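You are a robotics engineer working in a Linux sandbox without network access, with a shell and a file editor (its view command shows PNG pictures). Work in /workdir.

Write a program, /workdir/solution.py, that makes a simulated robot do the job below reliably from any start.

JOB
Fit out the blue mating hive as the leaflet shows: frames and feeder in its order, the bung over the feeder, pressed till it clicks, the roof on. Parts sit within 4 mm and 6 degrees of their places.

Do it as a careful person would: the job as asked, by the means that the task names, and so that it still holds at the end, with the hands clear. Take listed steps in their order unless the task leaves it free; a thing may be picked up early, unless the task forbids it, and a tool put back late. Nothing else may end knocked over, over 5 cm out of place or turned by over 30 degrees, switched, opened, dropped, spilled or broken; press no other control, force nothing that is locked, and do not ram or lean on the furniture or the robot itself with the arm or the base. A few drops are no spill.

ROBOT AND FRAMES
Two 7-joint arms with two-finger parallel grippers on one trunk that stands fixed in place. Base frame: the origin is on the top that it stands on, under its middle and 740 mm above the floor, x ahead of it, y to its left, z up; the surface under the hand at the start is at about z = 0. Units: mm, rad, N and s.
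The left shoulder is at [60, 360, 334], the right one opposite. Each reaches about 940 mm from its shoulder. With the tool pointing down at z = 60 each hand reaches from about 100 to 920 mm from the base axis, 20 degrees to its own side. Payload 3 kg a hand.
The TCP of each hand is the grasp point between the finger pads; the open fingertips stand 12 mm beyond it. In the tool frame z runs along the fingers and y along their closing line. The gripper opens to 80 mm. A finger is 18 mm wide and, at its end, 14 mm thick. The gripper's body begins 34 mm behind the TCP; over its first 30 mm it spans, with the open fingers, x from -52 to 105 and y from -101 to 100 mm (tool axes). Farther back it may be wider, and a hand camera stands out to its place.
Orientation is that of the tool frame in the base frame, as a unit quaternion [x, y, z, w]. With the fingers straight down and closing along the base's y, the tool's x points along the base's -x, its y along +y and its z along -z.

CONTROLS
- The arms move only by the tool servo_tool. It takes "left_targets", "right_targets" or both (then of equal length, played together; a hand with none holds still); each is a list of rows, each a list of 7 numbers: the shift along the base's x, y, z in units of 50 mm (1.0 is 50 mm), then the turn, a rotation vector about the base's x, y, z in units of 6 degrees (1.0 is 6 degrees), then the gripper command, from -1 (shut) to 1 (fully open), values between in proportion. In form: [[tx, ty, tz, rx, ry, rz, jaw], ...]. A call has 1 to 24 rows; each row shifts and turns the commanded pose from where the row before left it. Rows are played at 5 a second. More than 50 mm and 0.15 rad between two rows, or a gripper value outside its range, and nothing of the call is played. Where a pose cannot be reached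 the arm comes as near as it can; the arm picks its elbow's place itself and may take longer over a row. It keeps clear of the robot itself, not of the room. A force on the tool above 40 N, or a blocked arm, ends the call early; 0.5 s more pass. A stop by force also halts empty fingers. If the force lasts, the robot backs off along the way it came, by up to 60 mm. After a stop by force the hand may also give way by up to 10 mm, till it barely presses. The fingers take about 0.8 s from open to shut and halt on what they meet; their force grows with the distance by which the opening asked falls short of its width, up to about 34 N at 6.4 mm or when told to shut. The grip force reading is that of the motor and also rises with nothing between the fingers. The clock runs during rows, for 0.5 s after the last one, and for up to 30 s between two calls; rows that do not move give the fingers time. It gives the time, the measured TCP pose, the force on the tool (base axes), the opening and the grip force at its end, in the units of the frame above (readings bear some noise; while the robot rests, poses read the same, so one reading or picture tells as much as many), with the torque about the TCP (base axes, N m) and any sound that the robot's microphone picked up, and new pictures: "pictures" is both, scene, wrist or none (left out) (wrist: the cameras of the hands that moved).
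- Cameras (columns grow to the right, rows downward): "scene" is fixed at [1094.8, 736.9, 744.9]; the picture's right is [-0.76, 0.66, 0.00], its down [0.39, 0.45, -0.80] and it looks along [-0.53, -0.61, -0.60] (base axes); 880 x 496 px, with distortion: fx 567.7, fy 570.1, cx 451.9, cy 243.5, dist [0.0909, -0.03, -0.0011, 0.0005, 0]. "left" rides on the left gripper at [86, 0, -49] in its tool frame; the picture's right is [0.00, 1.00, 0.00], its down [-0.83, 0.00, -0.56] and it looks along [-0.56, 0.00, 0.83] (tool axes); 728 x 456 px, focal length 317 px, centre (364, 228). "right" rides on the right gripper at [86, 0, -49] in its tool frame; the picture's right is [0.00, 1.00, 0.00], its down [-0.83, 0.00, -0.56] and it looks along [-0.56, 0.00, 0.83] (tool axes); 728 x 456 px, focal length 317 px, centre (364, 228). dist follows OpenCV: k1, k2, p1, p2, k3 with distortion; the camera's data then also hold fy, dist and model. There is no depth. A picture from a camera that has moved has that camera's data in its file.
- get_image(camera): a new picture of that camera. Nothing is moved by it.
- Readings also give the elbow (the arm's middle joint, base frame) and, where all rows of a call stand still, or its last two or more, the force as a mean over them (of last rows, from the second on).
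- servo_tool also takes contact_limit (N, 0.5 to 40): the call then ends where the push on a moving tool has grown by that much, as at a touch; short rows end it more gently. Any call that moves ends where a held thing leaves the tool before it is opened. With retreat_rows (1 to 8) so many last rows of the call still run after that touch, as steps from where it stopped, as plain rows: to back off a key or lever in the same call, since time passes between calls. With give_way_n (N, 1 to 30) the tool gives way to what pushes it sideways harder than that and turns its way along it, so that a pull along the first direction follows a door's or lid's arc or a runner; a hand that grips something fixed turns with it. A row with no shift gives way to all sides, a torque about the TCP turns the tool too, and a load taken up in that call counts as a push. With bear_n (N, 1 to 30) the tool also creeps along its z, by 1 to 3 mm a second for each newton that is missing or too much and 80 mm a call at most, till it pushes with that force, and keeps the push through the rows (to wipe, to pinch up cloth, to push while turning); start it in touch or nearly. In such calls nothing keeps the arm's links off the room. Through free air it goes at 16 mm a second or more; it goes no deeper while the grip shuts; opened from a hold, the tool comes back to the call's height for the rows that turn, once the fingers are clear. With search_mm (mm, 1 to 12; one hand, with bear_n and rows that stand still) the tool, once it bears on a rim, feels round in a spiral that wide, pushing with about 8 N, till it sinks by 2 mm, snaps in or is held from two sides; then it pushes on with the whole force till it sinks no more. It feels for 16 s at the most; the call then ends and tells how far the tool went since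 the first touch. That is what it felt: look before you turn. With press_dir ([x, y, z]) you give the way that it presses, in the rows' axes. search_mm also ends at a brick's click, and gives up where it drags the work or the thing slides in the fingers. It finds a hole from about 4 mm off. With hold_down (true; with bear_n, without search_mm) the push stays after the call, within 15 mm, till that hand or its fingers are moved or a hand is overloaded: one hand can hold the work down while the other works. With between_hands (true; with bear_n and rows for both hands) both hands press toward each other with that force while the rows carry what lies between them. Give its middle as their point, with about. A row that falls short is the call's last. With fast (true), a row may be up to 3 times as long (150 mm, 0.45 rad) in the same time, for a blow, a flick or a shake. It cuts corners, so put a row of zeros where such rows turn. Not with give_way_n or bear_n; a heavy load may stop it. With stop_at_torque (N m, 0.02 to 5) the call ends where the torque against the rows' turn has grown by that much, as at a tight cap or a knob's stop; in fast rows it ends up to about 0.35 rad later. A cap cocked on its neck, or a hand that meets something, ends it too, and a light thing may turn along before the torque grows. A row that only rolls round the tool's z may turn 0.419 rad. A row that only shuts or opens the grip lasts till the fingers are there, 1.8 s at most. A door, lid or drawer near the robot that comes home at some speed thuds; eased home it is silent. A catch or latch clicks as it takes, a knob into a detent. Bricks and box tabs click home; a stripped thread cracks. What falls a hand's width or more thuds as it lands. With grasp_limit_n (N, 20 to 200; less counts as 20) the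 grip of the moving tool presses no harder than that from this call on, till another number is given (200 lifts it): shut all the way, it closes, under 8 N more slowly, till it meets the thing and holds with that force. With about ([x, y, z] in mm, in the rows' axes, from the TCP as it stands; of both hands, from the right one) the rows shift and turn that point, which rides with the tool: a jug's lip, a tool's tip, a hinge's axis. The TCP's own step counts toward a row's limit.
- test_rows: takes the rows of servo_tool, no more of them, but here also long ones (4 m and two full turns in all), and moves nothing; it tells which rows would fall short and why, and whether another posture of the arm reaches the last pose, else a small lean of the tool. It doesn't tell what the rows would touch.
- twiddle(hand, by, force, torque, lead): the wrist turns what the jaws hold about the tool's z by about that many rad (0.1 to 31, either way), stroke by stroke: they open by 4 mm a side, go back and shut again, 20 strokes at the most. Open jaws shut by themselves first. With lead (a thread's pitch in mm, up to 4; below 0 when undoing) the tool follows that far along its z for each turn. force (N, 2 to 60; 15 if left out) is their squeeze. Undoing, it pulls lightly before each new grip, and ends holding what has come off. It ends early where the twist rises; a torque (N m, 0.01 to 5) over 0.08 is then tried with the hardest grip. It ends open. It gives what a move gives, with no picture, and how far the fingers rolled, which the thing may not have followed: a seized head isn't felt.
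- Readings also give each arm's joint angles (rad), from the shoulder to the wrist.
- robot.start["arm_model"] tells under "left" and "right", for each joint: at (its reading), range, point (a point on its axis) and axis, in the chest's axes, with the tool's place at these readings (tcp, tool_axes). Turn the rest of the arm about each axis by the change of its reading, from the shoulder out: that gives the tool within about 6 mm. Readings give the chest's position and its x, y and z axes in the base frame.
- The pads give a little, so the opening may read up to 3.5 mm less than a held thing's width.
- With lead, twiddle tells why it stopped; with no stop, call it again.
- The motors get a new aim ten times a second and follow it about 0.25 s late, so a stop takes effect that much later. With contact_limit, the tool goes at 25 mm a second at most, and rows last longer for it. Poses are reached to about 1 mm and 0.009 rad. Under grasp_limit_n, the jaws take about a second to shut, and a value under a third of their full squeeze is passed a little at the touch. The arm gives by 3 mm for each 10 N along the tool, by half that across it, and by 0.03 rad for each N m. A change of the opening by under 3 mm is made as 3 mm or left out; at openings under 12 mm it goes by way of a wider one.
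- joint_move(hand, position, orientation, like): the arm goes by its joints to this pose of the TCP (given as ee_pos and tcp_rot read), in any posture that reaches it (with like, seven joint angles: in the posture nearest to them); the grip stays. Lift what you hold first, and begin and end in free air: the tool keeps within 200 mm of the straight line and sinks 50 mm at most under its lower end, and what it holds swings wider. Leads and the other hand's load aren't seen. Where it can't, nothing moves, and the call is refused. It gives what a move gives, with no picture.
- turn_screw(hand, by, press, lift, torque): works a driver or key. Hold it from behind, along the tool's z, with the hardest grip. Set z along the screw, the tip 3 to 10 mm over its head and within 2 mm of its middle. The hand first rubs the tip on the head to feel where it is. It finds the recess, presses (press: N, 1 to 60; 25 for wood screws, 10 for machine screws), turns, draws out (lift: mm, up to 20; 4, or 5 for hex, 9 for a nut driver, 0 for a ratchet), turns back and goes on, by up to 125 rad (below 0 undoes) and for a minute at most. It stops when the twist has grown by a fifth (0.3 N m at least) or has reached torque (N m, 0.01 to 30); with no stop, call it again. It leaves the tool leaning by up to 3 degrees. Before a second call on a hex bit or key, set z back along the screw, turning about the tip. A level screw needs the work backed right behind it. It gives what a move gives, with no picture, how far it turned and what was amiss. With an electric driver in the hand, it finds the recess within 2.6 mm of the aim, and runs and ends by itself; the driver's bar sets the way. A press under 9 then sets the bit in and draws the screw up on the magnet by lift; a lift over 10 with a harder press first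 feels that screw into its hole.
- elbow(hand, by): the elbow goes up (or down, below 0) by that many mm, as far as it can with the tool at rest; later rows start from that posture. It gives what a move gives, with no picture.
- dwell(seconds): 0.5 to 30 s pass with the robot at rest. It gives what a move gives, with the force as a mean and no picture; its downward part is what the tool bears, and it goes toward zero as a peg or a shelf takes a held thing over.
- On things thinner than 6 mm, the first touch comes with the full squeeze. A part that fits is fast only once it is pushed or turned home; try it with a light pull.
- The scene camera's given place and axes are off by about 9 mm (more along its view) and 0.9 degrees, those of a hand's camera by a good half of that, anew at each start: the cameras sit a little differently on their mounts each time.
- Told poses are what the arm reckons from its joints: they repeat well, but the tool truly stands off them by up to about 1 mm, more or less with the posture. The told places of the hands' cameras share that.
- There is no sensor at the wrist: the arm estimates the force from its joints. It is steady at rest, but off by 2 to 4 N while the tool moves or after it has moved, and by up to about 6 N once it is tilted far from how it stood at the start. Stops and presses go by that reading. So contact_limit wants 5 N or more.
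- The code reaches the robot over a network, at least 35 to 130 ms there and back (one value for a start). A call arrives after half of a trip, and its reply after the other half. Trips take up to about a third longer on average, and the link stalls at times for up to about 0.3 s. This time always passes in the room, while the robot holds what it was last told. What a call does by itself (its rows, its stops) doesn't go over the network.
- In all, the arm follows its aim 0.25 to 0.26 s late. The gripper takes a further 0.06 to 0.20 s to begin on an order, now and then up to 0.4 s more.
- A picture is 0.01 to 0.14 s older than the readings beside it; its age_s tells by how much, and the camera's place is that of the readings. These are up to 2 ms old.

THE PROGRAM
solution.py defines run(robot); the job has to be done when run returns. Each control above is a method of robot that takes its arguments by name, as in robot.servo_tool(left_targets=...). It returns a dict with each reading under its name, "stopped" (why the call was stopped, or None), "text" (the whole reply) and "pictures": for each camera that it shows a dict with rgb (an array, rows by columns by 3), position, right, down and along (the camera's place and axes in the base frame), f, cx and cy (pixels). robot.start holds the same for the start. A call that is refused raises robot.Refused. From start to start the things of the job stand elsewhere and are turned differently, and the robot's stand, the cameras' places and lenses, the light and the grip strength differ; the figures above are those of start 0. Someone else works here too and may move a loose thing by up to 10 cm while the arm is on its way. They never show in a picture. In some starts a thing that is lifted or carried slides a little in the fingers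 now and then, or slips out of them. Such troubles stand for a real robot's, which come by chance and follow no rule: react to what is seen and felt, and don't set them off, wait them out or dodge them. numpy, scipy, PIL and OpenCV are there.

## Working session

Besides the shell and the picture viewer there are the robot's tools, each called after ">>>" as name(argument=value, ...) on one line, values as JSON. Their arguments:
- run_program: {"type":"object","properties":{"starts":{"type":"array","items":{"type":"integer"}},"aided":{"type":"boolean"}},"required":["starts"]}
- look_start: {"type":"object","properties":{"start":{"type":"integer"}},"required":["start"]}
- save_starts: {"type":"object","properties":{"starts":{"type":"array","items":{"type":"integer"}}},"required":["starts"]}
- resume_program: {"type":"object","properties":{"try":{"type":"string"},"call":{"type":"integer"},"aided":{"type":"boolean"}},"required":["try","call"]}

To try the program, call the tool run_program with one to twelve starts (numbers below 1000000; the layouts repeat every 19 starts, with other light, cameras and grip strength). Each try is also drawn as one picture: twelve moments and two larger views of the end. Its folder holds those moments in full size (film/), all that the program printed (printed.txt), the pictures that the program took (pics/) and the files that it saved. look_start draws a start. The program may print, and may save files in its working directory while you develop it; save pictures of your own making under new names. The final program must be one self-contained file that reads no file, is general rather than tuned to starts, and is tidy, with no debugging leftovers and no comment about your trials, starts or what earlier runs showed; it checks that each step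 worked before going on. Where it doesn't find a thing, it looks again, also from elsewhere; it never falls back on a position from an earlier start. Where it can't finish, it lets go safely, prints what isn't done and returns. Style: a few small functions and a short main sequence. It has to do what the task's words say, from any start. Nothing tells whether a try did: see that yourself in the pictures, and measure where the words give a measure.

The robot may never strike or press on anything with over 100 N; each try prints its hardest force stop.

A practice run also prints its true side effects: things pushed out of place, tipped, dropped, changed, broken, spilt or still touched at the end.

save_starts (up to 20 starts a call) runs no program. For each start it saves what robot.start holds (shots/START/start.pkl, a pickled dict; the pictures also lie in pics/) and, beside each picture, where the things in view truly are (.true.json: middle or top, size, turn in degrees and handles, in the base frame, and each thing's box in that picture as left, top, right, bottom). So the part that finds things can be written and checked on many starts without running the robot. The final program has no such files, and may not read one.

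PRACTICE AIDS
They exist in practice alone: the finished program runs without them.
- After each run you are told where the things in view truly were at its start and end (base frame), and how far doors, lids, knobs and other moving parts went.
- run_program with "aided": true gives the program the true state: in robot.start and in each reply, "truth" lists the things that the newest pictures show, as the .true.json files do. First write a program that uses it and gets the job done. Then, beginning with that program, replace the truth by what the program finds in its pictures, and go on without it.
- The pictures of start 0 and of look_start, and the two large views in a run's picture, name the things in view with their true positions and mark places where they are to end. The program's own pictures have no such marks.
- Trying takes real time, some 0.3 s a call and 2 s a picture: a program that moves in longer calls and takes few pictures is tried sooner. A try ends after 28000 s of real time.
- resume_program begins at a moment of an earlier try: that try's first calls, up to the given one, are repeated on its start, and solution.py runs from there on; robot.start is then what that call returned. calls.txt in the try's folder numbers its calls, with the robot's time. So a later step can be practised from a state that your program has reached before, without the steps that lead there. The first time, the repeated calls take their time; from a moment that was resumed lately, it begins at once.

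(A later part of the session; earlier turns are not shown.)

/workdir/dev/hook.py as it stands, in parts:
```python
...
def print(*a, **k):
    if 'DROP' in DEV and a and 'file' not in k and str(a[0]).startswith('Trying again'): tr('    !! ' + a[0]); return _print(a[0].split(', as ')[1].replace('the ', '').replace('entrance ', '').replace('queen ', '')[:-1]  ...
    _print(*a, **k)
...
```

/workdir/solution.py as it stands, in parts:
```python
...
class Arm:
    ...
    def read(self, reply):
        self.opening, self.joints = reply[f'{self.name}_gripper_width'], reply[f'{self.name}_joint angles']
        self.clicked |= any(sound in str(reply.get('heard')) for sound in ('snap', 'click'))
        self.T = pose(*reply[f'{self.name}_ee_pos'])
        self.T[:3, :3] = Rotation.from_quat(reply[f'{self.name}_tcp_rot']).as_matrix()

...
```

```bash
cd /workdir; ls runs/032_start221 runs/032_start221/film | head -30; ls runs/032_start221/pics | tr '\n' ' ' | cut -c1-1500; echo; sed -n '1,6p;170,215p' runs/032_start221/calls.txt | cut -c1-220; grep -il 'click\|snap' runs/032_*/*.txt
```

```text
runs/032_start221:
calls.txt
film
film.png
pics
printed.txt
solution.py

runs/032_start221/film:
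00_0s.png
01_29s.png
02_72s.png
03_99s.png
04_128s.png
05_167s.png
06_209s.png
07_260s.png
08_325s.png
09_405s.png
10_519s.png
11_620s.png
000_left.json 000_left.png 000_right.json 000_right.png 000_scene.json 000_scene.png 002_right.json 002_right.png 005_left.json 005_left.png 011_right.json 011_right.png 013_right.json 013_right.png 016_right.json 016_right.png 024_left.json 024_left.png 027_left.json 027_left.png 029_left.json 029_left.png 032_left.json 032_left.png 041_right.json 041_right.png 049_left.json 049_left.png 052_left.json 052_left.png 065_left.json 065_left.png 077_left.json 077_left.png 084_left.json 084_left.png 086_left.json 086_left.png 099_left.json 099_left.png 102_left.json 102_left.png 108_left.json 108_left.png 111_left.json 111_left.png 121_left.json 121_left.png 123_left.json 123_left.png 130_left.json 130_left.png 132_left.json 132_left.png 138_left.json 138_left.png 140_left.json 140_left.png 147_left.json 147_left.png 149_left.json 149_left.png 155_left.json 155_left.png 157_left.json 157_left.png 163_left.json 163_left.png 166_left.json 166_left.png 171_left.json 171_left.png 173_left.json 173_left.png 180_left.json 180_left.png 182_left.json 182_left.png 188_left.json 188_left.png 190_left.json 190_left.png 196_left.json 196_left.png 199_left.json 199_left.png 203_left.json 203_left.png 207_left.json 207_left.png 212_left.json 212_left.png 216_left.json 216_left.png 220_left.json 220_left.png 225_left.json 225_left.png 229_left.json 229_left.png 233_left.json 233_left.png 244_left.json 244_left.png 246_left.json 246_left.png 248_left.json 248_left.png 251_left.json 251_left.png 2

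1 3.1 s servo_tool
2 3.4 s get_image
3 5.9 s servo_tool
4 6.1 s get_image
5 15.2 s servo_tool
6 17.9 s servo_tool
170 349.5 s get_image
171 352.3 s servo_tool
172 354.8 s servo_tool
173 355.8 s servo_tool
174 355.9 s get_image
175 358.1 s servo_tool
176 360.3 s servo_tool
177 361.4 s servo_tool
178 361.5 s get_image
179 364.4 s servo_tool
180 367.3 s servo_tool
181 368.3 s servo_tool
182 368.4 s get_image
183 370.5 s servo_tool
184 372.2 s servo_tool
185 373.3 s servo_tool
186 373.5 s get_image
187 376.5 s servo_tool
188 379.5 s servo_tool
189 380.5 s servo_tool
190 380.6 s get_image
191 382.7 s servo_tool
192 384.8 s servo_tool
193 385.9 s servo_tool
194 386.0 s get_image
195 388.6 s servo_tool
196 390.3 s servo_tool
197 391.3 s servo_tool
198 391.5 s get_image
199 393.4 s servo_tool
200 394.9 s servo_tool
201 397.0 s servo_tool
202 399.8 s servo_tool
203 405.3 s servo_tool
204 410.8 s servo_tool
205 412.0 s servo_tool
206 413.5 s servo_tool
207 416.9 s servo_tool
208 417.0 s get_image
209 420.1 s servo_tool
210 420.3 s get_image
211 424.2 s servo_tool
212 424.4 s get_image
213 438.3 s servo_tool
214 438.5 s get_image
215 439.9 s servo_tool
```

View /workdir/runs/032_start221/film.png

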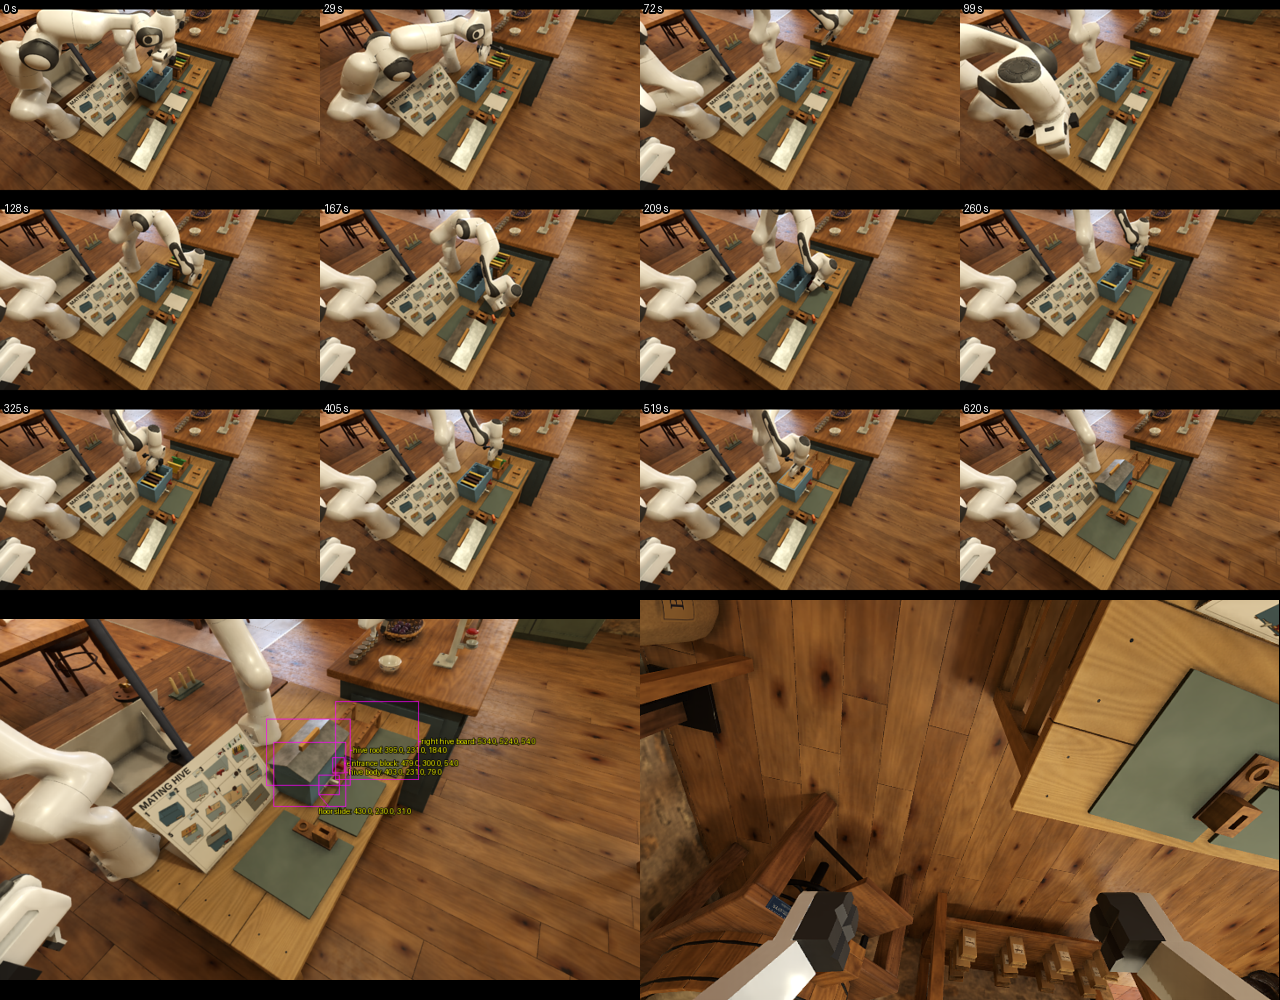

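```bash
cd /workdir; ls; ls runs | tail -15; ls runs/032_start212 runs/032_start212/pics | head -40; cat runs/032_start212/printed.txt | head; cmp <(python3 - <<'E'
print(open('/workdir/solution.py').read(),end='')
E
) solution.py && wc -l solution.py
```

```text
dev
pics
runs
shots
solution.py
src
start0
v
031_start209
031_start210
031_start211
032_start212
032_start213
032_start214
032_start215
032_start216
032_start217
032_start218
032_start219
032_start220
032_start221
032_start222
032_start223
runs/032_start212:
calls.txt
film
film.png
pics
printed.txt
solution.py

runs/032_start212/pics:
000_left.json
000_left.png
000_right.json
000_right.png
000_scene.json
000_scene.png
002_right.json
002_right.png
005_left.json
005_left.png
011_right.json
011_right.png
013_right.json
013_right.png
016_right.json
016_right.png
024_left.json
024_left.png
027_left.json
027_left.png
029_left.json
029_left.png
032_left.json
032_left.png
034_left.json
034_left.png
037_left.json
037_left.png
040_left.json
040_left.png
042_left.json
1453 solution.py
```

```bash
cd /workdir; sed -n 1,400p solution.py
```

```text
"""Fits out the mating hive: floor slide, entrance block, frames, crown board, queen cage, bung, roof.

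Things are found by fitting models of their edges to the hand cameras' pictures. A held part is lined
up with its place in one picture that shows both. Poses are 4 x 4 matrices; units are mm and degrees.
"""
from bisect import bisect
from collections import Counter
from contextlib import suppress
from dataclasses import dataclass, field, replace
from functools import cache
from itertools import chain, pairwise, product, repeat

import cv2
import numpy as np
from scipy.spatial import ConvexHull
from scipy.spatial.transform import Rotation

inv = np.linalg.inv
norm = np.linalg.norm


class Setback(Exception):
    """A step did not work."""


class NoRoom(Setback):
    """The hands have no way to take a part or to put it down."""


# ---------------------------------------------------------------- poses

def pose(x=0., y=0., z=0., yaw=0., pitch=0., roll=0.):
    T = np.eye(4)
    T[:3, :3] = Rotation.from_euler('ZYX', [yaw, pitch, roll], degrees=True).as_matrix()
    T[:3, 3] = x, y, z
    return T


def twist(step):
    """The pose for a shift and a rotation vector."""
    T = np.eye(4)
    T[:3, :3] = cv2.Rodrigues(np.radians(step[3:]))[0]
    T[:3, 3] = step[:3]
    return T


def step_between(A, B):
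    """The shift and the rotation vector, in the base's axes, that lead from pose A to pose B."""
    turn = Rotation.from_matrix(B[:3, :3] @ A[:3, :3].T)
    return np.r_[B[:3, 3] - A[:3, 3], turn.as_rotvec(degrees=True)]


def close(A, B, distance, angle):
    step = step_between(A, B)
    return norm(step[:3]) <= distance and norm(step[3:]) <= angle


def apply(T, points):
    return np.asarray(points, float) @ T[:3, :3].T + T[:3, 3]


def heading(T):
    return np.degrees(np.arctan2(T[1, 0], T[0, 0]))


def tilt(T):
    return np.degrees(np.arccos(np.clip(T[2, 2], -1, 1)))


def wrap(angle):
    return (angle + 180) % 360 - 180


def raised(T, height):
    return pose(z=height) @ T


def unspun(T):
    """The pose of a round thing, spun about its axis till its y is level."""
    return pose(*T[:3, 3], np.degrees(np.arctan2(T[1, 2], T[0, 2])), tilt(T))


DOWN = pose(pitch=180)


def tool(x, y, z, yaw=0., lean=0., roll=0.):
    """A tool pose. At yaw 0 the camera is on the robot's side; a lean above 0 lifts the camera."""
    return pose(x, y, z, yaw, lean, roll) @ DOWN


def tool_angles(T):
    return Rotation.from_matrix((T @ DOWN)[:3, :3]).as_euler('ZYX', degrees=True)


# ---------------------------------------------------------------- shapes

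XY, XZ, YZ = (0, 1, 2), (0, 2, 1), (1, 2, 0)


def prism(outline, low, high, axes=XY):
    corners = np.zeros((2, len(outline), 3))
    corners[:, :, axes[:2]] = outline
    corners[:, :, axes[2]] = [[low], [high]]
    return corners


def rectangle(x0, x1, y0, y1):
    return [(x0, y0), (x1, y0), (x1, y1), (x0, y1)]


def circle(x, radius):
    return [(x + radius * np.cos(a), radius * np.sin(a)) for a in np.arange(24) * np.pi / 12]


def tongue(half, length, cut_x, cut_y):
    """Outline of a plate whose leading corners are cut off."""
    right = [(half, 0), (half, length - cut_y), (half - cut_x, length)]
    return right + [(-x, y) for x, y in right[::-1]]


def box(x0, x1, y0, y1, z0, z1):
    return prism(rectangle(x0, x1, y0, y1), z0, z1)


def cone(low, high, low_radius, high_radius):
    return np.array([prism(circle(0, r), z, z)[0] for z, r in ((low, low_radius), (high, high_radius))])


def loop(outline, level, axes=XY):
    ring = prism(outline, level, level, axes)[0]
    return list(zip(ring, np.roll(ring, -1, 0)))


class Shape:
    """Convex solids, whose edges count where they form the outline, and lines that count on a face.

    Cores are solids that have no edges to look for but the given rims. Bulk only takes room and hides things.
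    """

    def __init__(self, solids, lines=(), colour=None, spacing=4., cores=(), rims=(), bulk=()):
        self.solids, self.lines, self.colour, self.outlined = solids, lines, colour, len(solids) + len(cores)
        bodies = [s.reshape(-1, 3) for s in [*solids, *cores, *bulk]]
        self.corners = np.concatenate(bodies)
        self.middle = (self.corners.min(0) + self.corners.max(0)) / 2
        self.radius = norm(self.corners[:, :2], axis=1).max()
        self.planes = [np.unique(ConvexHull(b).equations.round(6), axis=0) for b in bodies]
        edges = [(a, b, True) for a, b in lines] + [(a, b, False) for a, b in rims]
        for low, high in solids:
            for starts, ends in ((low, np.roll(low, -1, 0)), (high, np.roll(high, -1, 0)), (low, high)):
                edges += [(a, b, False) for a, b in zip(starts, ends)]
        samples = []
        for a, b, marked in edges:
            a, way = np.array(a, float), np.subtract(b, a)
            count = max(1, int(norm(way) / spacing))
            samples += [(a + way * (k + .5) / count, way / norm(way), marked) for k in range(count)]
        self.points, self.tangents, self.marked = map(np.array, zip(*samples))

    def entry(self, T, eye, targets, bodies=None):
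        """How far along each ray from eye (0) to its target (1) the shape begins; inf for a miss."""
        back = inv(T)
        eye = apply(back, eye)
        rays = apply(back, targets) - eye
        first = np.full(len(rays), np.inf)
        for planes in self.planes[:bodies]:
            slope = planes[:, :3] @ rays.T + 1e-12
            cross = -(planes[:, :3] @ eye + planes[:, 3])[:, None] / slope
            enter = np.where(slope < 0, cross, 0).max(0)
            leave = np.where(slope > 0, cross, np.inf).min(0)
            first = np.minimum(first, np.where(enter < leave, enter, np.inf))
        return first

    def tops(self, points):
        """The height of the shape over these points; -inf beside it."""
        return 1e6 * (1 - self.entry(np.eye(4), [0, 0, 1e6], points * [1, 1, 0]))

    def gap(self, T, points):
        """The least distance, up to 30, of the points from the shape and from the room beneath it."""
        corners = apply(T, self.corners)
        (x0, y0, _), (x1, y1, z1), (x, y, z) = corners.min(0) - 30, corners.max(0) + 30, points.T
        near = points[(x > x0) & (x < x1) & (y > y0) & (y < y1) & (z < z1)]
        if not len(near):
            return 30
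        local = (near - T[:3, 3]) @ T[:3, :3]
        sides = [p[p[:, :3] @ T[2, :3] > -.5] for p in self.planes]
        return min((p[:, :3] @ local.T + p[:, 3:]).max(0).min(initial=30) for p in sides)

    def lying(self, turn):
        """Its pose when it is turned like this and rests on the plane z = 0, its middle over the origin."""
        corners = apply(turn, self.corners)
        x, y, _ = (corners.min(0) + corners.max(0)) / 2
        return pose(-x, -y, -corners[:, 2].min()) @ turn


def hive_shape():
    walls = [box(-134, 134, -78, -69.3, 12, 157), box(-134, 134, 69.3, 78, 12, 157),
             box(-134, -124.8, -78, 78, 12, 157), box(124.8, 134, -78, 78, 12, 157)]
    lining = [box(-134, 134, -78, -58, 12, 138), box(-134, 134, 58, 78, 12, 138), box(-134, 134, -78, 78, 12, 20),
              box(-134, -118, -78, 78, 12, 150), box(118, 134, -78, 78, 12, 150)]
    rim = loop(rectangle(-134, 134, -78, 78), 157) + loop(rectangle(-124.8, 124.8, -69.3, 69.3), 157)
    notches = [((x + side, 58 * end, 149.5), (x + side, 67.5 * end, 149.5))
               for x, side, end in product(range(-90, 91, 36), (-9.5, 9.5), (-1, 1))]
    landing = rectangle(28.4, 112, -95.5, -78)
    front = (loop(rectangle(-76.2, 76.2, 20.2, 29.5), -78, XZ) + loop(rectangle(34.6, 105.8, 44, 61.6), -78, XZ)[1:]
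             + loop(landing, 38) + loop(landing, 44))
    return Shape(walls + [prism(landing, 38, 44)], rim + notches + front, 'blue', 4, lining)


def frame_shape(colour):
    """The top bar's short ends alone tell where it is lengthwise, so their edges count three times."""
    bar, trough = rectangle(-9, 9, -67, 67), rectangle(-11.8, 11.8, -53, 53)
    solids, top = [prism(bar, -10, 0)], loop(bar, 0)
    lines, ends = top + 2 * top[::2], 2 * (top + loop(bar, -10))[::2]
    if colour != 'green':
        return Shape(solids, lines, colour, 3, rims=ends, bulk=[box(-8, 8, -53, 53, -94, -10)])
    return Shape(solids, lines + loop(rectangle(-5.35, 5.35, -19.8, 19.8), 0), colour, 3, [prism(trough, -30, -11.5)],
                 ends + loop(trough, -11.5), [prism(trough, -94, -30)])


def crown_shape():
    lines = (loop(rectangle(-43, -29, -17.5, 17.5), 8) + loop(circle(90, 13), 8)
             + loop(rectangle(11.3, 25.8, -34, 34), 28) + loop(rectangle(-124, 124, -68.5, 68.5), 8))
    return Shape([box(-124, 124, -68.5, 68.5, 0, 8), box(11.3, 25.8, -34, 34, 8, 28)], lines, 'wood')


def fitted_crown_shape():
    """In the hive the board's outer edges cannot be told from the hive's, so its two openings stand for it."""
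    slot, hole = rectangle(-43, -29, -17.5, 17.5), circle(90, 13)
    ring = [prism([a[:2], b[:2], d[:2], c[:2]], 0, 8) for (a, b), (c, d) in zip(loop(hole, 0), loop(circle(90, 25), 0))]
    bars = [box(*xs, -68.5, 68.5, 0, 8) for xs in ((-124, -43), (-29, 76), (104, 124))]
    rails = [box(-124, 124, *ys, 0, 8) for ys in ((-68.5, -17.5), (17.5, 68.5))]
    return Shape([], colour='wood', spacing=1.5, cores=[*ring, *bars, *rails, box(11.3, 25.8, -34, 34, 8, 28)],
                 rims=[edge for outline in (slot, hole) for z in (0, 8) for edge in loop(outline, z)])


def roof_shape():
    gable = [(-92, 22), (92, 22), (92, 24), (0, 57), (-92, 24)]
    lines = (loop(rectangle(-60, 60, -7.7, 7.7), 78) + [((-146, 0, 57), (146, 0, 57))]
             + loop(gable, -146, YZ)[2:4] + loop(gable, 146, YZ)[2:4] + loop(rectangle(-146, 146, -92, 92), 24)[::2])
    return Shape([prism(gable, -146, 146, YZ), box(-60, 60, -7.7, 7.7, 54, 78), box(-140, 140, -86, 86, 0, 22)],
                 lines, 'metal')


SLIDE = Shape([prism(tongue(75.5, 130, 3.4, 8), 0, 7.2), box(-40, 40, -5, 0, 0, 13), box(-6, 6, -46, -5, 0, 21.5)],
              colour='white', spacing=3)
BLOCK = Shape([prism(tongue(35, 19, 2.6, 3), 9.5, 13), prism(tongue(35, 16.6, 2.6, 1), 9.5, 16),
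               box(-35, 10, 0, 18.5, 0, 9.5), box(26, 35, 0, 18.5, 0, 9.5), box(-38.8, 38.8, -4, 0, 9.5, 20),
               box(-6, 6, -28.8, -4, 0, 17.8)], colour='red', spacing=2)
CAGE = Shape([box(-6.5, 6.5, -17, 17, 0, 52.5), box(-11, 11, -22, 22, 52.5, 55.4), box(-6.2, 6.2, -16, 16, 55.4, 72)],
             colour='orange', spacing=2)
BUNG = Shape([cone(0, 8, 11, 12.5), cone(8, 20, 17, 17), cone(20, 22, 17, 15.7)], loop(circle(0, 11), 0), 'brown', 2)
STAND = Shape([box(5, 75, -24, 24, 18, 66), box(-80, 80, -28, 28, 10, 18)],
              loop(rectangle(5, 75, -24, 24), 66) + loop(rectangle(-80, 80, -28, 28), 18), 'wood', 3)
RACK_BAY = Shape([box(-24, 24, -73, -54, -116, -11), box(-24, 24, 54, 73, -116, -11)])
HIVE_BULK = Shape([box(-134, 134, -78, 78, 0, 157), box(28, 112, -96, -78, 0, 44)])
LANE = np.mgrid[-85:86:10, -290:-100:10, 15:16].reshape(3, -1).T    # the slide's way to the hive

FINGER = Shape([box(-11, 11, -2, 17, -14, 14), prism([(3, -14), (17, -14), (33, -45), (3, -45)], -13, 13, YZ)])
HAND = Shape([box(-23, 23, -101, 101, -105, -34), box(-8, 8, -101, 101, -105, -34), box(-52, 32, -18, 18, -80, -42),
              box(70, 105, -15, 15, -85, -48), box(30, 70, -15, 15, -85, -60), box(-55, 55, -55, 55, -230, -105)],
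             spacing=9)
WRIST = Shape([prism(circle(88, 55), -110, 110, XZ)], spacing=30)
FINGERTIP = Shape([box(-9, 9, 0, 14, -3, 12), box(-12, 12, 0, 29, -34, -22)], spacing=6)


# ---------------------------------------------------------------- things

@dataclass(eq=False)
class Handle:
    """Two faces by which a part is taken, in the axes of the ground that the part lies on."""
    tips: tuple                         # where the fingertips go
    width: float
    opening: float                      # of the fingers on their way to it
    yaws: tuple = (90, -90)
    leans: tuple = (0, 15, -15, 28)
    rises: tuple = (0,)                 # how much higher it may be gripped where room is short
    cants: tuple = (0,)                 # sideways tilts of the hand that the part follows when it is gripped
    lie: np.ndarray = field(default_factory=pose)
    fallen: Shape = None                # the part as it lies, if that is not upright
    misses: int = 0                     # how often the fingers failed to get it

    def holds(self):
        """Poses of the tool in the part's axes, each after how much it is disliked."""
        for yaw, lean, rise in product(self.yaws, self.leans, self.rises):
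            length = 12 * np.cos(np.radians(lean)) + 9 * abs(np.sin(np.radians(lean)))
            hold = inv(self.lie) @ raised(tool(*self.tips, yaw, lean), length + rise)
            yield abs(lean) / 2 + 2 * rise + self.width / 2 + 25 * self.misses, hold


@cache
def toppled(shape, spin, pitch):
    """The pose of a shape that has fallen over in this way, and the shape that it has then."""
    lie = shape.lying(pose(pitch=pitch) @ pose(yaw=spin))
    solids, lines = [[apply(lie, piece) for piece in pieces] for pieces in (shape.solids, shape.lines)]
    return lie, Shape(solids, lines, shape.colour, 2)


def fallen(shape, spin, pitch, pinch, width):
    """The handle at a point of a part that has fallen over."""
    lie, lying = toppled(shape, spin, pitch)
    x, _, z = apply(lie, pinch)
    low = max(2.5, z - 12)
    return Handle((x, 0, low), width, width + 20, (0, 180), (62, 48, 35, 0, -28, -45), (0, max(3, z - 5 - low)),
                  lie=lie, fallen=lying)


@dataclass(eq=False)
class Thing:
    """Something on the table. Its pose T follows its parent, which is an arm, another thing or none."""
    name: str
    shape: Shape
    floor: float            # the height of its origin when it stands on its mat
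    turn: int               # the turn after which it looks the same
    handles: tuple = ()     # it is fitted by the first
    local = None
    parent = None

    @property
    def T(self):
        return self.local if self.parent is None else self.parent.T @ self.local

    def put(self, T, parent=None):
        self.parent, self.local = parent, T if parent is None else inv(parent.T) @ T

    def forms(self):
        """The ways in which it can lie, upright first: the shape that it has then, and its pose in that shape."""
        return ({self.shape: np.eye(4)} | {h.fallen: h.lie for h in self.handles if h.fallen}).items()

    def form(self, T):
        return min(self.forms(), key=lambda form: tilt(T @ inv(form[1])))

    def upright(self):
        return self.form(self.T)[0] is self.shape

    def flat(self):
        return pose(*self.T[:2, 3], self.floor, heading(self.T))


@dataclass(eq=False)
class Part(Thing):
    """A thing that is fitted into its host."""
    host: Thing = None
    seat: np.ndarray = None
    depth: float = 0        # how far it goes into the host
    stops: tuple = ()       # two distances from the seat at which it is lined up
    way: tuple = (0, 0, 1)  # the way out of the host
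    short: float = 0        # the last of its way, which the fingertips push
    droop: float = 0        # how far it may swing down about its handle
    peg: bool = False       # it goes into a hole that can be felt for
    fitted: Shape = None    # what is seen of it in its seat, if that is not its shape
    home: np.ndarray = None
    astray: bool = False    # it has to be looked for

    def hold(self):
        return next(self.handles[0].holds())[1]

    def seats(self):
        return [self.seat @ pose(yaw=yaw) for yaw in range(0, 360, max(self.turn, 60)) if self.host]

    def outside(self, seat, distance):
        """Its pose at a distance before a seat."""
        return self.host.T @ pose(*np.multiply(self.way, distance)) @ seat

    def distance(self, seat):
        """How far it still has to go into its host."""
        return (apply(inv(self.host.T), self.T[:3, 3]) - seat[:3, 3]) @ self.way

    def settle(self, leeway=3):
        """Tells whether it is in its seat; if so, it goes with its host from now on."""
        for seat in self.seats():
            goal = self.outside(seat, 0)
            if abs(self.distance(seat)) < 2.5 and close(self.T, goal, leeway, 5):
                self.put(goal, self.host)
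                self.floor, self.shape = goal[2, 3], self.fitted or self.shape
                return True
        return False


def frame(hive, x, colour):
    name, grip = ('feeder', 10) if colour == 'green' else (f'{colour} frame', 13.5)
    bar = Handle((0, 0, -grip), 18, 23.5, rises=(0, grip - 8), cants=(0, 5, -5, 9, -9, 12, -12))
    return Part(name, frame_shape(colour), 116, 180, [bar], hive, pose(x, 0, 150), 8, (125, 24))


def drawer_handles(y, lean, *others):
    """A hand gets a part into the hive's front at one lean only; elsewhere it is free, also to take other faces."""
    free = [((0, y, 2.5), 12, 32, (90, -90)), *others]
    return [Handle((0, y, 2.5), 12, 32, [90], [lean]), *(Handle(*faces, (0, 15, -15, 28, -28)) for faces in free)]


class Kit:
    """The hive and its parts, as the leaflet shows them."""

    def __init__(self):
        walls = [Handle((0, y, 116), 20, 50, (0, 180), [0]) for y in (68, -68)]
        hive = self.hive = Part('hive body', hive_shape(), 0, 180, walls)
        handles = drawer_handles(-35, -20, ((0, -18, 2.5), 12, 32, (90, -90)), ((0, -23, 9), 46, 62, (0, 180)))
        self.slide = Part('floor slide', SLIDE, 10, 360, handles,
                          hive, pose(0, -78, 21.3), 130, (162, 139), (0, -1, 0), short=13, droop=30)
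        handles = drawer_handles(-21, -28, ((0, -5, 2.5), 47.5, 66, (0, 180)), ((-22, 7.3, 2.5), 22.8, 40, (0, 180)))
        handles += [fallen(BLOCK, -90, pitch, (0, -21, 9), 12) for pitch in (90, 163)]
```

```bash
cd /workdir; sed -n 400,800p solution.py
```

```text
        handles += [fallen(BLOCK, -90, pitch, (0, -21, 9), 12) for pitch in (90, 163)]
        self.block = Part('entrance block', BLOCK, 10, 360, handles,
                          hive, pose(70.2, -78, 44.8), 19, (48, 27), (0, -1, 0), short=13, droop=30)
        self.frames = [frame(hive, 36 * k - 90, colour)
                       for k, colour in enumerate(('yellow', 'brown', 'brown', 'yellow', 'yellow', 'green'))]
        self.crown = Part('crown board', crown_shape(), 10, 360, [Handle((18.5, 0, 11), 14.5, 36)],
                          hive, pose(z=150), 7, (100, 18), fitted=fitted_crown_shape())
        handles = [Handle((0, 0, 58), 12.4, 32), fallen(CAGE, 90, 84.5, (0, 0, 69), 12.4),
                   fallen(CAGE, 0, 85, (0, 0, 69), 32), fallen(CAGE, 0, 85, (0, 0, 54), 44)]
        self.cage = Part('queen cage', CAGE, 11, 180, handles,
                         self.crown, pose(-36, 0, -44.5), 52.5, (90, 62), peg=True)
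        tipped, rolling, upturned = (fallen(BUNG, 0, pitch, (0, 0, 15), 34) for pitch in (53, 90, 180))
        by_its_ends = replace(rolling, tips=(0, 0, 5), width=22, opening=36, yaws=(90, -90), leans=(0, 20, -20))
        handles = [Handle((0, 0, 10.5), 34, 52, range(0, 360, 30), rises=(0, 2)),
                   tipped, rolling, upturned, by_its_ends]
        self.bung = Part('bung', BUNG, 21, 1, handles, self.crown, pose(90), 8, (50, 20), peg=True)
        self.roof = Part('roof', roof_shape(), 11, 180, [Handle((0, 0, 60), 15.5, 36, (0, 180))],
                         hive, pose(z=147), 12, (60, 25))
        self.parts = [self.slide, self.block, *self.frames, self.crown, self.cage, self.bung, self.roof]
        self.stand = Thing('stand', STAND, 0, 360)
        self.things = [hive, *self.parts, self.stand]
        self.mat = None     # about where the slide lay at first

    def placed(self, *but):
        """Shape and pose of all things whose place is known."""
        return [(t.shape, t.T) for t in self.things if t.local is not None and t not in but]

    def room(self, points, *but):
        """How far the points keep from all things."""
        return min([30] + [shape.gap(T, points) for shape, T in self.placed(*but)])


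# ---------------------------------------------------------------- seeing

# The ranges of log(red / green), log(blue / green) and log(green).
COLOURS = {'blue': [(-.7, .08), (-.22, .7), (2, 6)], 'white': [(-.04, .2), (-.32, .05), (4.9, 6)],
           'red': [(.72, 2), (-.5, 0), (2, 6)], 'orange': [(.56, 1.5), (-2, -.55), (3, 6)],
           'yellow': [(0, .28), (-1.6, -.55), (4.6, 6)], 'green': [(-1.5, -.25), (-1.6, -.35), (2, 6)],
           'brown': [(.28, .65), (-.54, -.05), (2, 4.5)], 'wood': [(.28, .62), (-1, -.48), (3.5, 6)],
           'metal': [(-.1, .27), (-.44, .1), (2, 6)]}


def likeness(rgb, colour):
    """0 to 1 for each pixel: how well it suits the named colour."""
    r, g, b = np.moveaxis(np.log(rgb + 6), -1, 0)
    fits = [np.clip(1 + np.minimum(value - low, high - value) / fade, 0, 1)
            for value, (low, high), fade in zip((r - g, b - g, g), COLOURS[colour], (.08, .12, .3))]
    return fits[0] * fits[1] * fits[2]


class View:
    """One picture of a hand camera, with the poses of the tool and of the camera (eye)."""

    def __init__(self, picture, tool_pose, mount, opening, slack=(.5, .15)):
        self.rgb, self.slack = picture['rgb'].astype(np.float32), slack
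        self.focus, self.centre = picture['f'], np.array([picture['cx'], picture['cy']]) - .5
        self.tool, self.eye = tool_pose, tool_pose @ mount
        self.area = (180, 760), (self.eye[1, 3] - 560, self.eye[1, 3] + 560)
        self.fingers = [(FINGER, tool_pose @ pose(yaw=turn) @ pose(y=opening / 2)) for turn in (0, 180)]

    def project(self, points, eye):
        local = apply(inv(eye), points)
        return local[..., :2] / np.maximum(local[..., 2:], 1) * self.focus + self.centre

    def inside(self, pixels):
        return ((pixels > 4) & (pixels < np.array(self.rgb.shape[1::-1]) - 5)).all(-1)

    def sample(self, pixels):
        pixels = pixels.astype(np.float32)
        return cv2.remap(self.rgb, pixels[..., 0], pixels[..., 1], cv2.INTER_LINEAR, None, cv2.BORDER_REPLICATE)

    def shows(self, points, eye, blockers):
        """Which of the points are in the picture and hidden by nothing."""
        shown = self.inside(self.project(points, eye)) & ((points - eye[:3, 3]) @ eye[:3, 2] > 20)
        limit = 1 - .8 / norm(points - eye[:3, 3], axis=1)
        for shape, T in [*blockers, *self.fingers]:
            shown[shown] = shape.entry(T, eye[:3, 3], points[shown]) > limit[shown]
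        return shown


def visible_edges(view, eye, shape, T, blockers):
    """The shape's edge points that this view should show: index, pixel, outward normal, on the outline."""
    points = apply(T, shape.points)
    index = np.flatnonzero(view.shows(points, eye, [(shape, T), *blockers]))
    points = points[index]
    pixels = view.project(points, eye)
    along = view.project(points + shape.tangents[index] @ T[:3, :3].T, eye) - pixels
    grain = norm(points - eye[:3, 3], axis=1) / view.focus
    normals = along @ [[0, 1], [-1, 0]] / (norm(along, axis=1, keepdims=True) + 1e-9)
    aside = normals @ eye[:3, :2].T * .7 * grain[:, None]
    before, behind = [np.isfinite(shape.entry(T, eye[:3, 3], points + s * aside, shape.outlined)) for s in (1, -1)]
    normals[before] *= -1
    outline = before != behind
    use = np.where(shape.marked[index], before & behind, outline) & (norm(along, axis=1) * grain > .25)
    return index[use], pixels[use], normals[use], outline[use]


def match_edges(view, eye, shape, T, blockers, reach):
    """Pairs model edge points with picture edges up to reach pixels off: index, pixel, normal, score.

    Also counts the points that were looked for.
    """
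    index, pixels, normals, outline = visible_edges(view, eye, shape, T, blockers)
    if not len(index):
        return index, pixels, normals, np.zeros(0), 0
    offsets = np.arange(-2 * reach - 8, 2 * reach + 9) / 2
    across = pixels[:, None] + offsets[:, None] * normals[:, None]
    along = (normals @ [[0, 1], [-1, 0]])[:, None]
    profile = sum(view.sample(across + s * along) for s in (-1.5, 0, 1.5)) / 3
    change = norm(profile[:, 4:] - profile[:, :-4], axis=2)
    before, step, after = change[:, 3:-5], change[:, 4:-4], change[:, 5:-3]
    contrast = step / (norm(profile[:, 6:-6], axis=2) + 60)
    suits = likeness(profile, shape.colour)
    border = np.where(outline[:, None], suits[:, 1:-11] * (1 - suits[:, 11:-1]), 0)
    score = np.sqrt(contrast) * (.25 + border) * np.exp(-(offsets[6:-6] / reach) ** 2)
    score *= (step >= before) & (step > after) & (contrast > .035)
    pick = np.arange(len(index)), score.argmax(1)
    bend = np.minimum(before[pick] - 2 * step[pick] + after[pick], -1e-6)
    shift = offsets[6:-6][pick[1]] + .25 * (before[pick] - after[pick]) / bend
    found = score[pick] > 0
    return index[found], (pixels + shift[:, None] * normals)[found], normals[found], score[pick][found], len(index)


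def solve(residuals, sigma, start, softness):
    """Robust least squares for parameters that have a zero-mean prior of the given spread."""
    x = start.copy()
    r = residuals(x)
    J = np.array([(residuals(x + 1e-3 * e) - r) / 1e-3 for e in np.eye(len(x))]).T
    for _ in range(5):
        weighted = J.T / (1 + (r / softness) ** 2) ** 2 / (2 * softness) ** 2
        x -= np.linalg.solve(weighted @ J + np.diag(sigma ** -2.), weighted @ r + x / sigma ** 2)
        r = residuals(x)
    return x


@dataclass
class Guess:
    """A shape near the pose T, uncertain by sigma along and about the axes of a pivot."""
    shape: Shape
    T: np.ndarray
    sigma: tuple
    pivot: np.ndarray = None
    found: int = 0
    sought: int = 0
    score: float = 0

    def moved(self, step):
        pivot = self.T if self.pivot is None else self.pivot
        return pivot @ twist(step) @ inv(pivot) @ self.T

    @property
    def support(self):
        """The share of its edges that were found."""
        return self.found / (self.sought + 5)

    @property
    def clarity(self):
        """How plainly its edges show, by their contrast and colour."""
        return self.score / (self.sought + 5)


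def fit(views, guesses, blockers=(), reaches=(8, 5, 3, 2)):
    """Moves the guesses onto the pictures' edges; returns how the camera moved within its slack."""
    spreads = [np.repeat(views[0].slack, 3)] + [np.repeat((.3, .06), 3) / (1 if len(views) > 1 else 100)] * len(views)
    sigma = np.concatenate(spreads + [g.sigma for g in guesses])
    x = np.zeros(len(sigma))

    def unpack(x):
        shared, *steps = x.reshape(-1, 6)
        return ([v.eye @ twist(shared) @ twist(s) for v, s in zip(views, steps)],
                [g.moved(s) for g, s in zip(guesses, steps[len(views):])])

    def errors(x):
        eyes, poses = unpack(x)
        return [((views[i].project(apply(poses[j], guesses[j].shape.points[index]), eyes[i]) - pixels) * normals).sum(1)
                for (i, j), (index, pixels, normals, *_) in matches.items()]

    for reach in reaches:
        eyes, poses = unpack(x)
        placed = [(g.shape, T) for g, T in zip(guesses, poses)]
        matches = {(i, j): match_edges(views[i], eyes[i], *placed[j], [*placed[:j], *placed[j + 1:], *blockers], reach)
                   for i, j in product(range(len(views)), range(len(guesses)))}
        x = solve(lambda x: np.concatenate(errors(x)), sigma, x, reach / 2.5)
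    for ((_, j), (*_, scores, sought)), error in zip(matches.items(), errors(x)):
        guesses[j].found += (abs(error) < 1).sum()
        guesses[j].score += scores[abs(error) < 1].sum()
        guesses[j].sought += sought
    for guess, T in zip(guesses, unpack(x)[1]):
        guess.T = T
    return twist(x[:6])


@cache
def top_probes(shape):
    """Points on the shape's upper edges with their directions, and points on its upper faces."""
    on_top = (abs(shape.tops(shape.points * .998) - shape.points[:, 2]) < 1) | shape.marked
    edges = np.flatnonzero(on_top & (shape.points[:, 2] > shape.tops(shape.points * 1.002) - 1)
                           & (abs(shape.tangents[:, 2]) < .5))
    edges = edges[::max(1, len(edges) // 70)]
    faces = np.random.default_rng(0).uniform(shape.corners.min(0), shape.corners.max(0), (600, 3))
    faces[:, 2] = shape.tops(faces)
    faces = faces[np.isfinite(faces[:, 2])][:40]
    return shape.points[edges], np.arctan2(shape.tangents[edges, 1], shape.tangents[edges, 0]), faces


def rectified(view, xs, ys, z, colour):
    """Maps of a level plane: how well each cell suits an edge in 12 directions, and the colour."""
    pixels = view.project(np.stack(np.broadcast_arrays(xs[:, None], ys, z), -1), view.eye)
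    flat = view.sample(pixels)
    dx, dy = np.gradient(np.log(flat + 25), axis=(0, 1))
    xx, xy, yy = [(a * b).sum(2) for a, b in ((dx, dx), (dx, dy), (dy, dy))]
    shown = view.inside(pixels)
    even, odd = [cv2.blur(m * shown / (xx + yy + .02), (2, 2)) for m in (yy - xx, -2 * xy)]
    maps = [even * np.cos(a) + odd * np.sin(a) for a in np.arange(12) * np.pi / 6]
    return np.float32(maps + [likeness(flat, colour) * shown])


def search(view, shape, z, area, turn, count):
    """The likeliest poses of an upright shape at height z in an area; it repeats after the given turn."""
    cell = 1.6 + shape.radius / 80
    pad = int(shape.radius / cell) + 2
    xs, ys = [np.arange(low - pad * cell, high + pad * cell, cell) for low, high in area]
    edges, directions, faces = top_probes(shape)
    probes = np.vstack([edges, faces])
    levels, layers = np.unique(((probes[:, 2] - probes[:, 2].max()) / 6).round(), return_inverse=True)
    maps = [rectified(view, xs, ys, z + probes[layers == k, 2].mean(), shape.colour) for k in range(len(levels))]
    rows, columns = len(xs) - 2 * pad, len(ys) - 2 * pad
    best, best_yaw = np.zeros((2, rows, columns), np.float32)
    for yaw in np.arange(0, turn, np.degrees(1.6 * cell / shape.radius)):
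        cells = (apply(pose(yaw=yaw), probes)[:, :2] / cell).round().astype(int) + pad
        kinds = np.r_[((np.degrees(directions) + yaw) / 15).round().astype(int) % 12, [12] * len(faces)]
        sums = np.zeros((2, rows, columns), np.float32)
        for layer, kind, (i, j) in zip(layers, kinds, cells):
            sums[kind // 12] += maps[layer][kind, i:i + rows, j:j + columns]
        score = sums[0] * abs(sums[0]) * (sums[1] + 10)
        best_yaw[score > best] = yaw
        best = np.maximum(best, score)
    peaks = np.argwhere((best == cv2.dilate(best, np.ones((7, 7)))) & (best > .25 * best.max()))
    peaks = peaks[np.argsort(-best[tuple(peaks.T)])[:count]]
    return [pose(xs[i + pad], ys[j + pad], z, best_yaw[i, j]) for i, j in peaks]


def tint(view, shape, T, blockers):
    """How well the upper faces of a shape at T have its colour, as far as they are seen."""
    points = apply(T, top_probes(shape)[2])
    points = points[view.shows(points, view.eye, [(shape, T), *blockers])]
    if not len(points):
        return 0.
    return likeness(view.sample(view.project(points, view.eye)[None]), shape.colour).mean()


def covered_table(views, blockers, area):
    """The points of the table in an area that no view shows as bare wood, as far as they are seen."""
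    cells = np.mgrid[slice(*area[0], 3), slice(*area[1], 3), :1][..., 0].transpose(1, 2, 0).astype(float)
    seen, bare = np.zeros((2, *cells.shape[:2]), bool)
    for view in views:
        shown = view.shows(cells.reshape(-1, 3), view.eye, blockers).reshape(seen.shape)
        red, _, blue = np.moveaxis(np.log(view.sample(view.project(cells, view.eye)) + 6), -1, 0)
        seen |= shown
        bare |= shown & (red - blue > .7 * np.percentile((red - blue)[shown], 75)) if shown.any() else False
    return cells[cv2.morphologyEx(np.uint8(seen & ~bare), cv2.MORPH_OPEN, np.ones((5, 5))) > 0]


# ---------------------------------------------------------------- moving

POSTURE = [0, 0, 0, 2.2, 0, 1, 0]    # joint angles with the elbow up


class Arm:
    """One arm with its camera. All moves start from T, the pose that it last read."""

    def __init__(self, robot, name):
        self.robot, self.name, self.side = robot, name, 1 if name == 'left' else -1
        self.shoulder = np.array([60, 360 * self.side, 334])
        self.home = self.post(30, 480)
        self.jaw, self.load, self.handle, self.clicked = 1., None, None, False
        self.read(robot.start)
        picture = robot.start['pictures'][name]
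        eye = pose(*picture['position'])
        eye[:3, :3] = Rotation.from_matrix(np.transpose([picture[k] for k in ('right', 'down', 'along')])).as_matrix()
        self.mount, self.slack = inv(self.T) @ eye, (8, .6)

    def read(self, reply):
        self.opening, self.joints = reply[f'{self.name}_gripper_width'], reply[f'{self.name}_joint angles']
        self.clicked |= any(sound in str(reply.get('heard')) for sound in ('snap', 'click'))
        self.T = pose(*reply[f'{self.name}_ee_pos'])
        self.T[:3, :3] = Rotation.from_quat(reply[f'{self.name}_tcp_rot']).as_matrix()

    def look(self):
        picture = self.robot.get_image(camera=self.name)['pictures'][self.name]
        return View(picture, self.T, self.mount, self.opening, self.slack)

    def bearing(self, point):
        return np.degrees(np.arctan2(point[1] - self.shoulder[1], point[0] - self.shoulder[0]))

    def easy_yaw(self, point):
        """The yaw that puts the last joint in the middle of its range."""
        return self.bearing(point) - 45 * self.side

    def ease(self, T):
        """How far a pose lies within the arm's reach, clear of the other shoulder, and in the wrist's range."""
        x, y, z = apply(inv(T), self.shoulder)
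        span = np.hypot(np.hypot(x, y) - 88, z + 207)
        return min(708 - span, span - 185, norm(T[:2, 3] - self.shoulder[:2] * (1, -1)) - 225,
                   160 - abs(wrap(tool_angles(T)[0] - self.easy_yaw(T[:3, 3]))))

    def wrist(self, T):
        """Points on the wrist, which stands out from the tool's axis toward the shoulder."""
        x, y, _ = apply(inv(T), self.shoulder)
        return apply(T @ pose(z=-207, yaw=np.degrees(np.arctan2(y, x))), WRIST.points)

    def post(self, outward, distance):
        """A pose high above all things, at an angle and a distance from the shoulder."""
        return pose(*self.shoulder[:2], 0, outward * self.side) @ tool(distance, 0, 450, -45 * self.side)

    def aimed(self, target, distance, yaw, lean):
        """The pose from which the camera looks at a point."""
        T = tool(0, 0, 0, yaw, lean)
        T[:3, 3] = target - apply(T @ self.mount, [0, 0, distance])
        return T

    def line(self, start, goal, step, turn=8.):
        """Poses from start to goal; large turns go the way that the wrist can follow."""
        first, last = tool_angles(start), tool_angles(goal)
        change = wrap(last[0] - first[0])
        if abs(change) > 15:
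            now = self.bearing(self.T[:3, 3]) + self.side * np.degrees(self.joints[6])
            easy = self.easy_yaw(goal[:3, 3])
            change = easy + wrap(last[0] - easy) - now - wrap(first[0] - now)
        begin = np.r_[start[:3, 3], first]
        way = np.r_[goal[:3, 3] - start[:3, 3], change, last[1:] - first[1:]]
        count = int(max(norm(way[:3]) / step, abs(way[3:]).sum() / turn)) + 1
        return [tool(*(begin + way * k / count)) for k in range(1, count + 1)]

    def play(self, poses, **options):
        """Goes through the poses; tells whether nothing stopped it."""
        rows = [[*(step_between(A, B) / np.repeat((50, 6), 3)).tolist(), self.jaw]
                for A, B in zip([self.T, *poses], poses)]
        for k in range(0, len(rows), 24):
            reply = self.robot.servo_tool(**{f'{self.name}_targets': rows[k:k + 24]}, **options)
            self.read(reply)
            if self.load and self.opening < self.handle.width - 4:
                part, self.load = self.load, None
                part.put(part.T)
                part.astray = True
                raise Setback(f'the {part.name} slipped out')
            if reply['stopped']:
                return False
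        return True

    def follow(self, poses, **options):
        if not self.play([*poses, poses[-1]], **options) or not close(self.T, poses[-1], 15, 5):
            raise Setback(f'the {self.name} arm was held up')

    def move(self, goal, step=30):
        self.follow(self.line(self.T, goal, step))

    def feel(self, goal, step, force=9):
        """Moves in short steps till the goal or a touch; tells how far it is from the goal."""
        self.play(self.line(self.T, goal, step), contact_limit=force)
        return norm(goal[:3, 3] - self.T[:3, 3])

    def untwist(self):
        """Brings the joints into their usual posture; the tool ends where it is."""
        with suppress(self.robot.Refused):
            self.read(self.robot.joint_move(hand=self.name, position=self.T[:3, 3].tolist(), like=POSTURE,
                                            orientation=Rotation.from_matrix(self.T[:3, :3]).as_quat().tolist()))

    def set_opening(self, opening):
        self.jaw = opening / 40 - 1

    def fingers(self, opening):
        self.set_opening(opening)
        if not self.play([self.T]):    # a stop by force halts them
            self.play([self.T])

    def travel(self, goal, kit, *via):
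        """Goes up, across at the least height that clears all things, and down."""
        part = self.load
        load = [apply(part.local @ pose(z=-z), np.r_[part.shape.points, part.shape.corners])
                for z in (0, .7 * part.droop)] if part else []
        points = np.vstack([HAND.points, finger_points(self.opening), *load])

        def route(step, turn):
            return [self.T, *(T for leg in pairwise([self.T, *via, goal]) for T in self.line(*leg, step, turn))]

        def over(poses, height):
            return [raised(T, max(0, height - T[2, 3])) for T in poses]

        def clear(height):
            swept = np.vstack([np.r_[apply(T, points), self.wrist(T)] for T in over(sweep, height)])
            return swept[:, 2].min() > 22 and kit.room(swept, part) > 16

        sweep, (step, turn) = route(18, 6), (45, 8) if part else (60, 14)
        across = over(route(step, turn), bisect(range(500), False, key=clear))
        self.follow([*self.line(self.T, across[0], step), *across, across[-1], *self.line(across[-1], goal, 35)],
                    fast=not part)


def finger_points(opening):
    return np.vstack([apply(pose(yaw=turn) @ pose(y=opening / 2), FINGERTIP.points) for turn in (0, 180)])
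```

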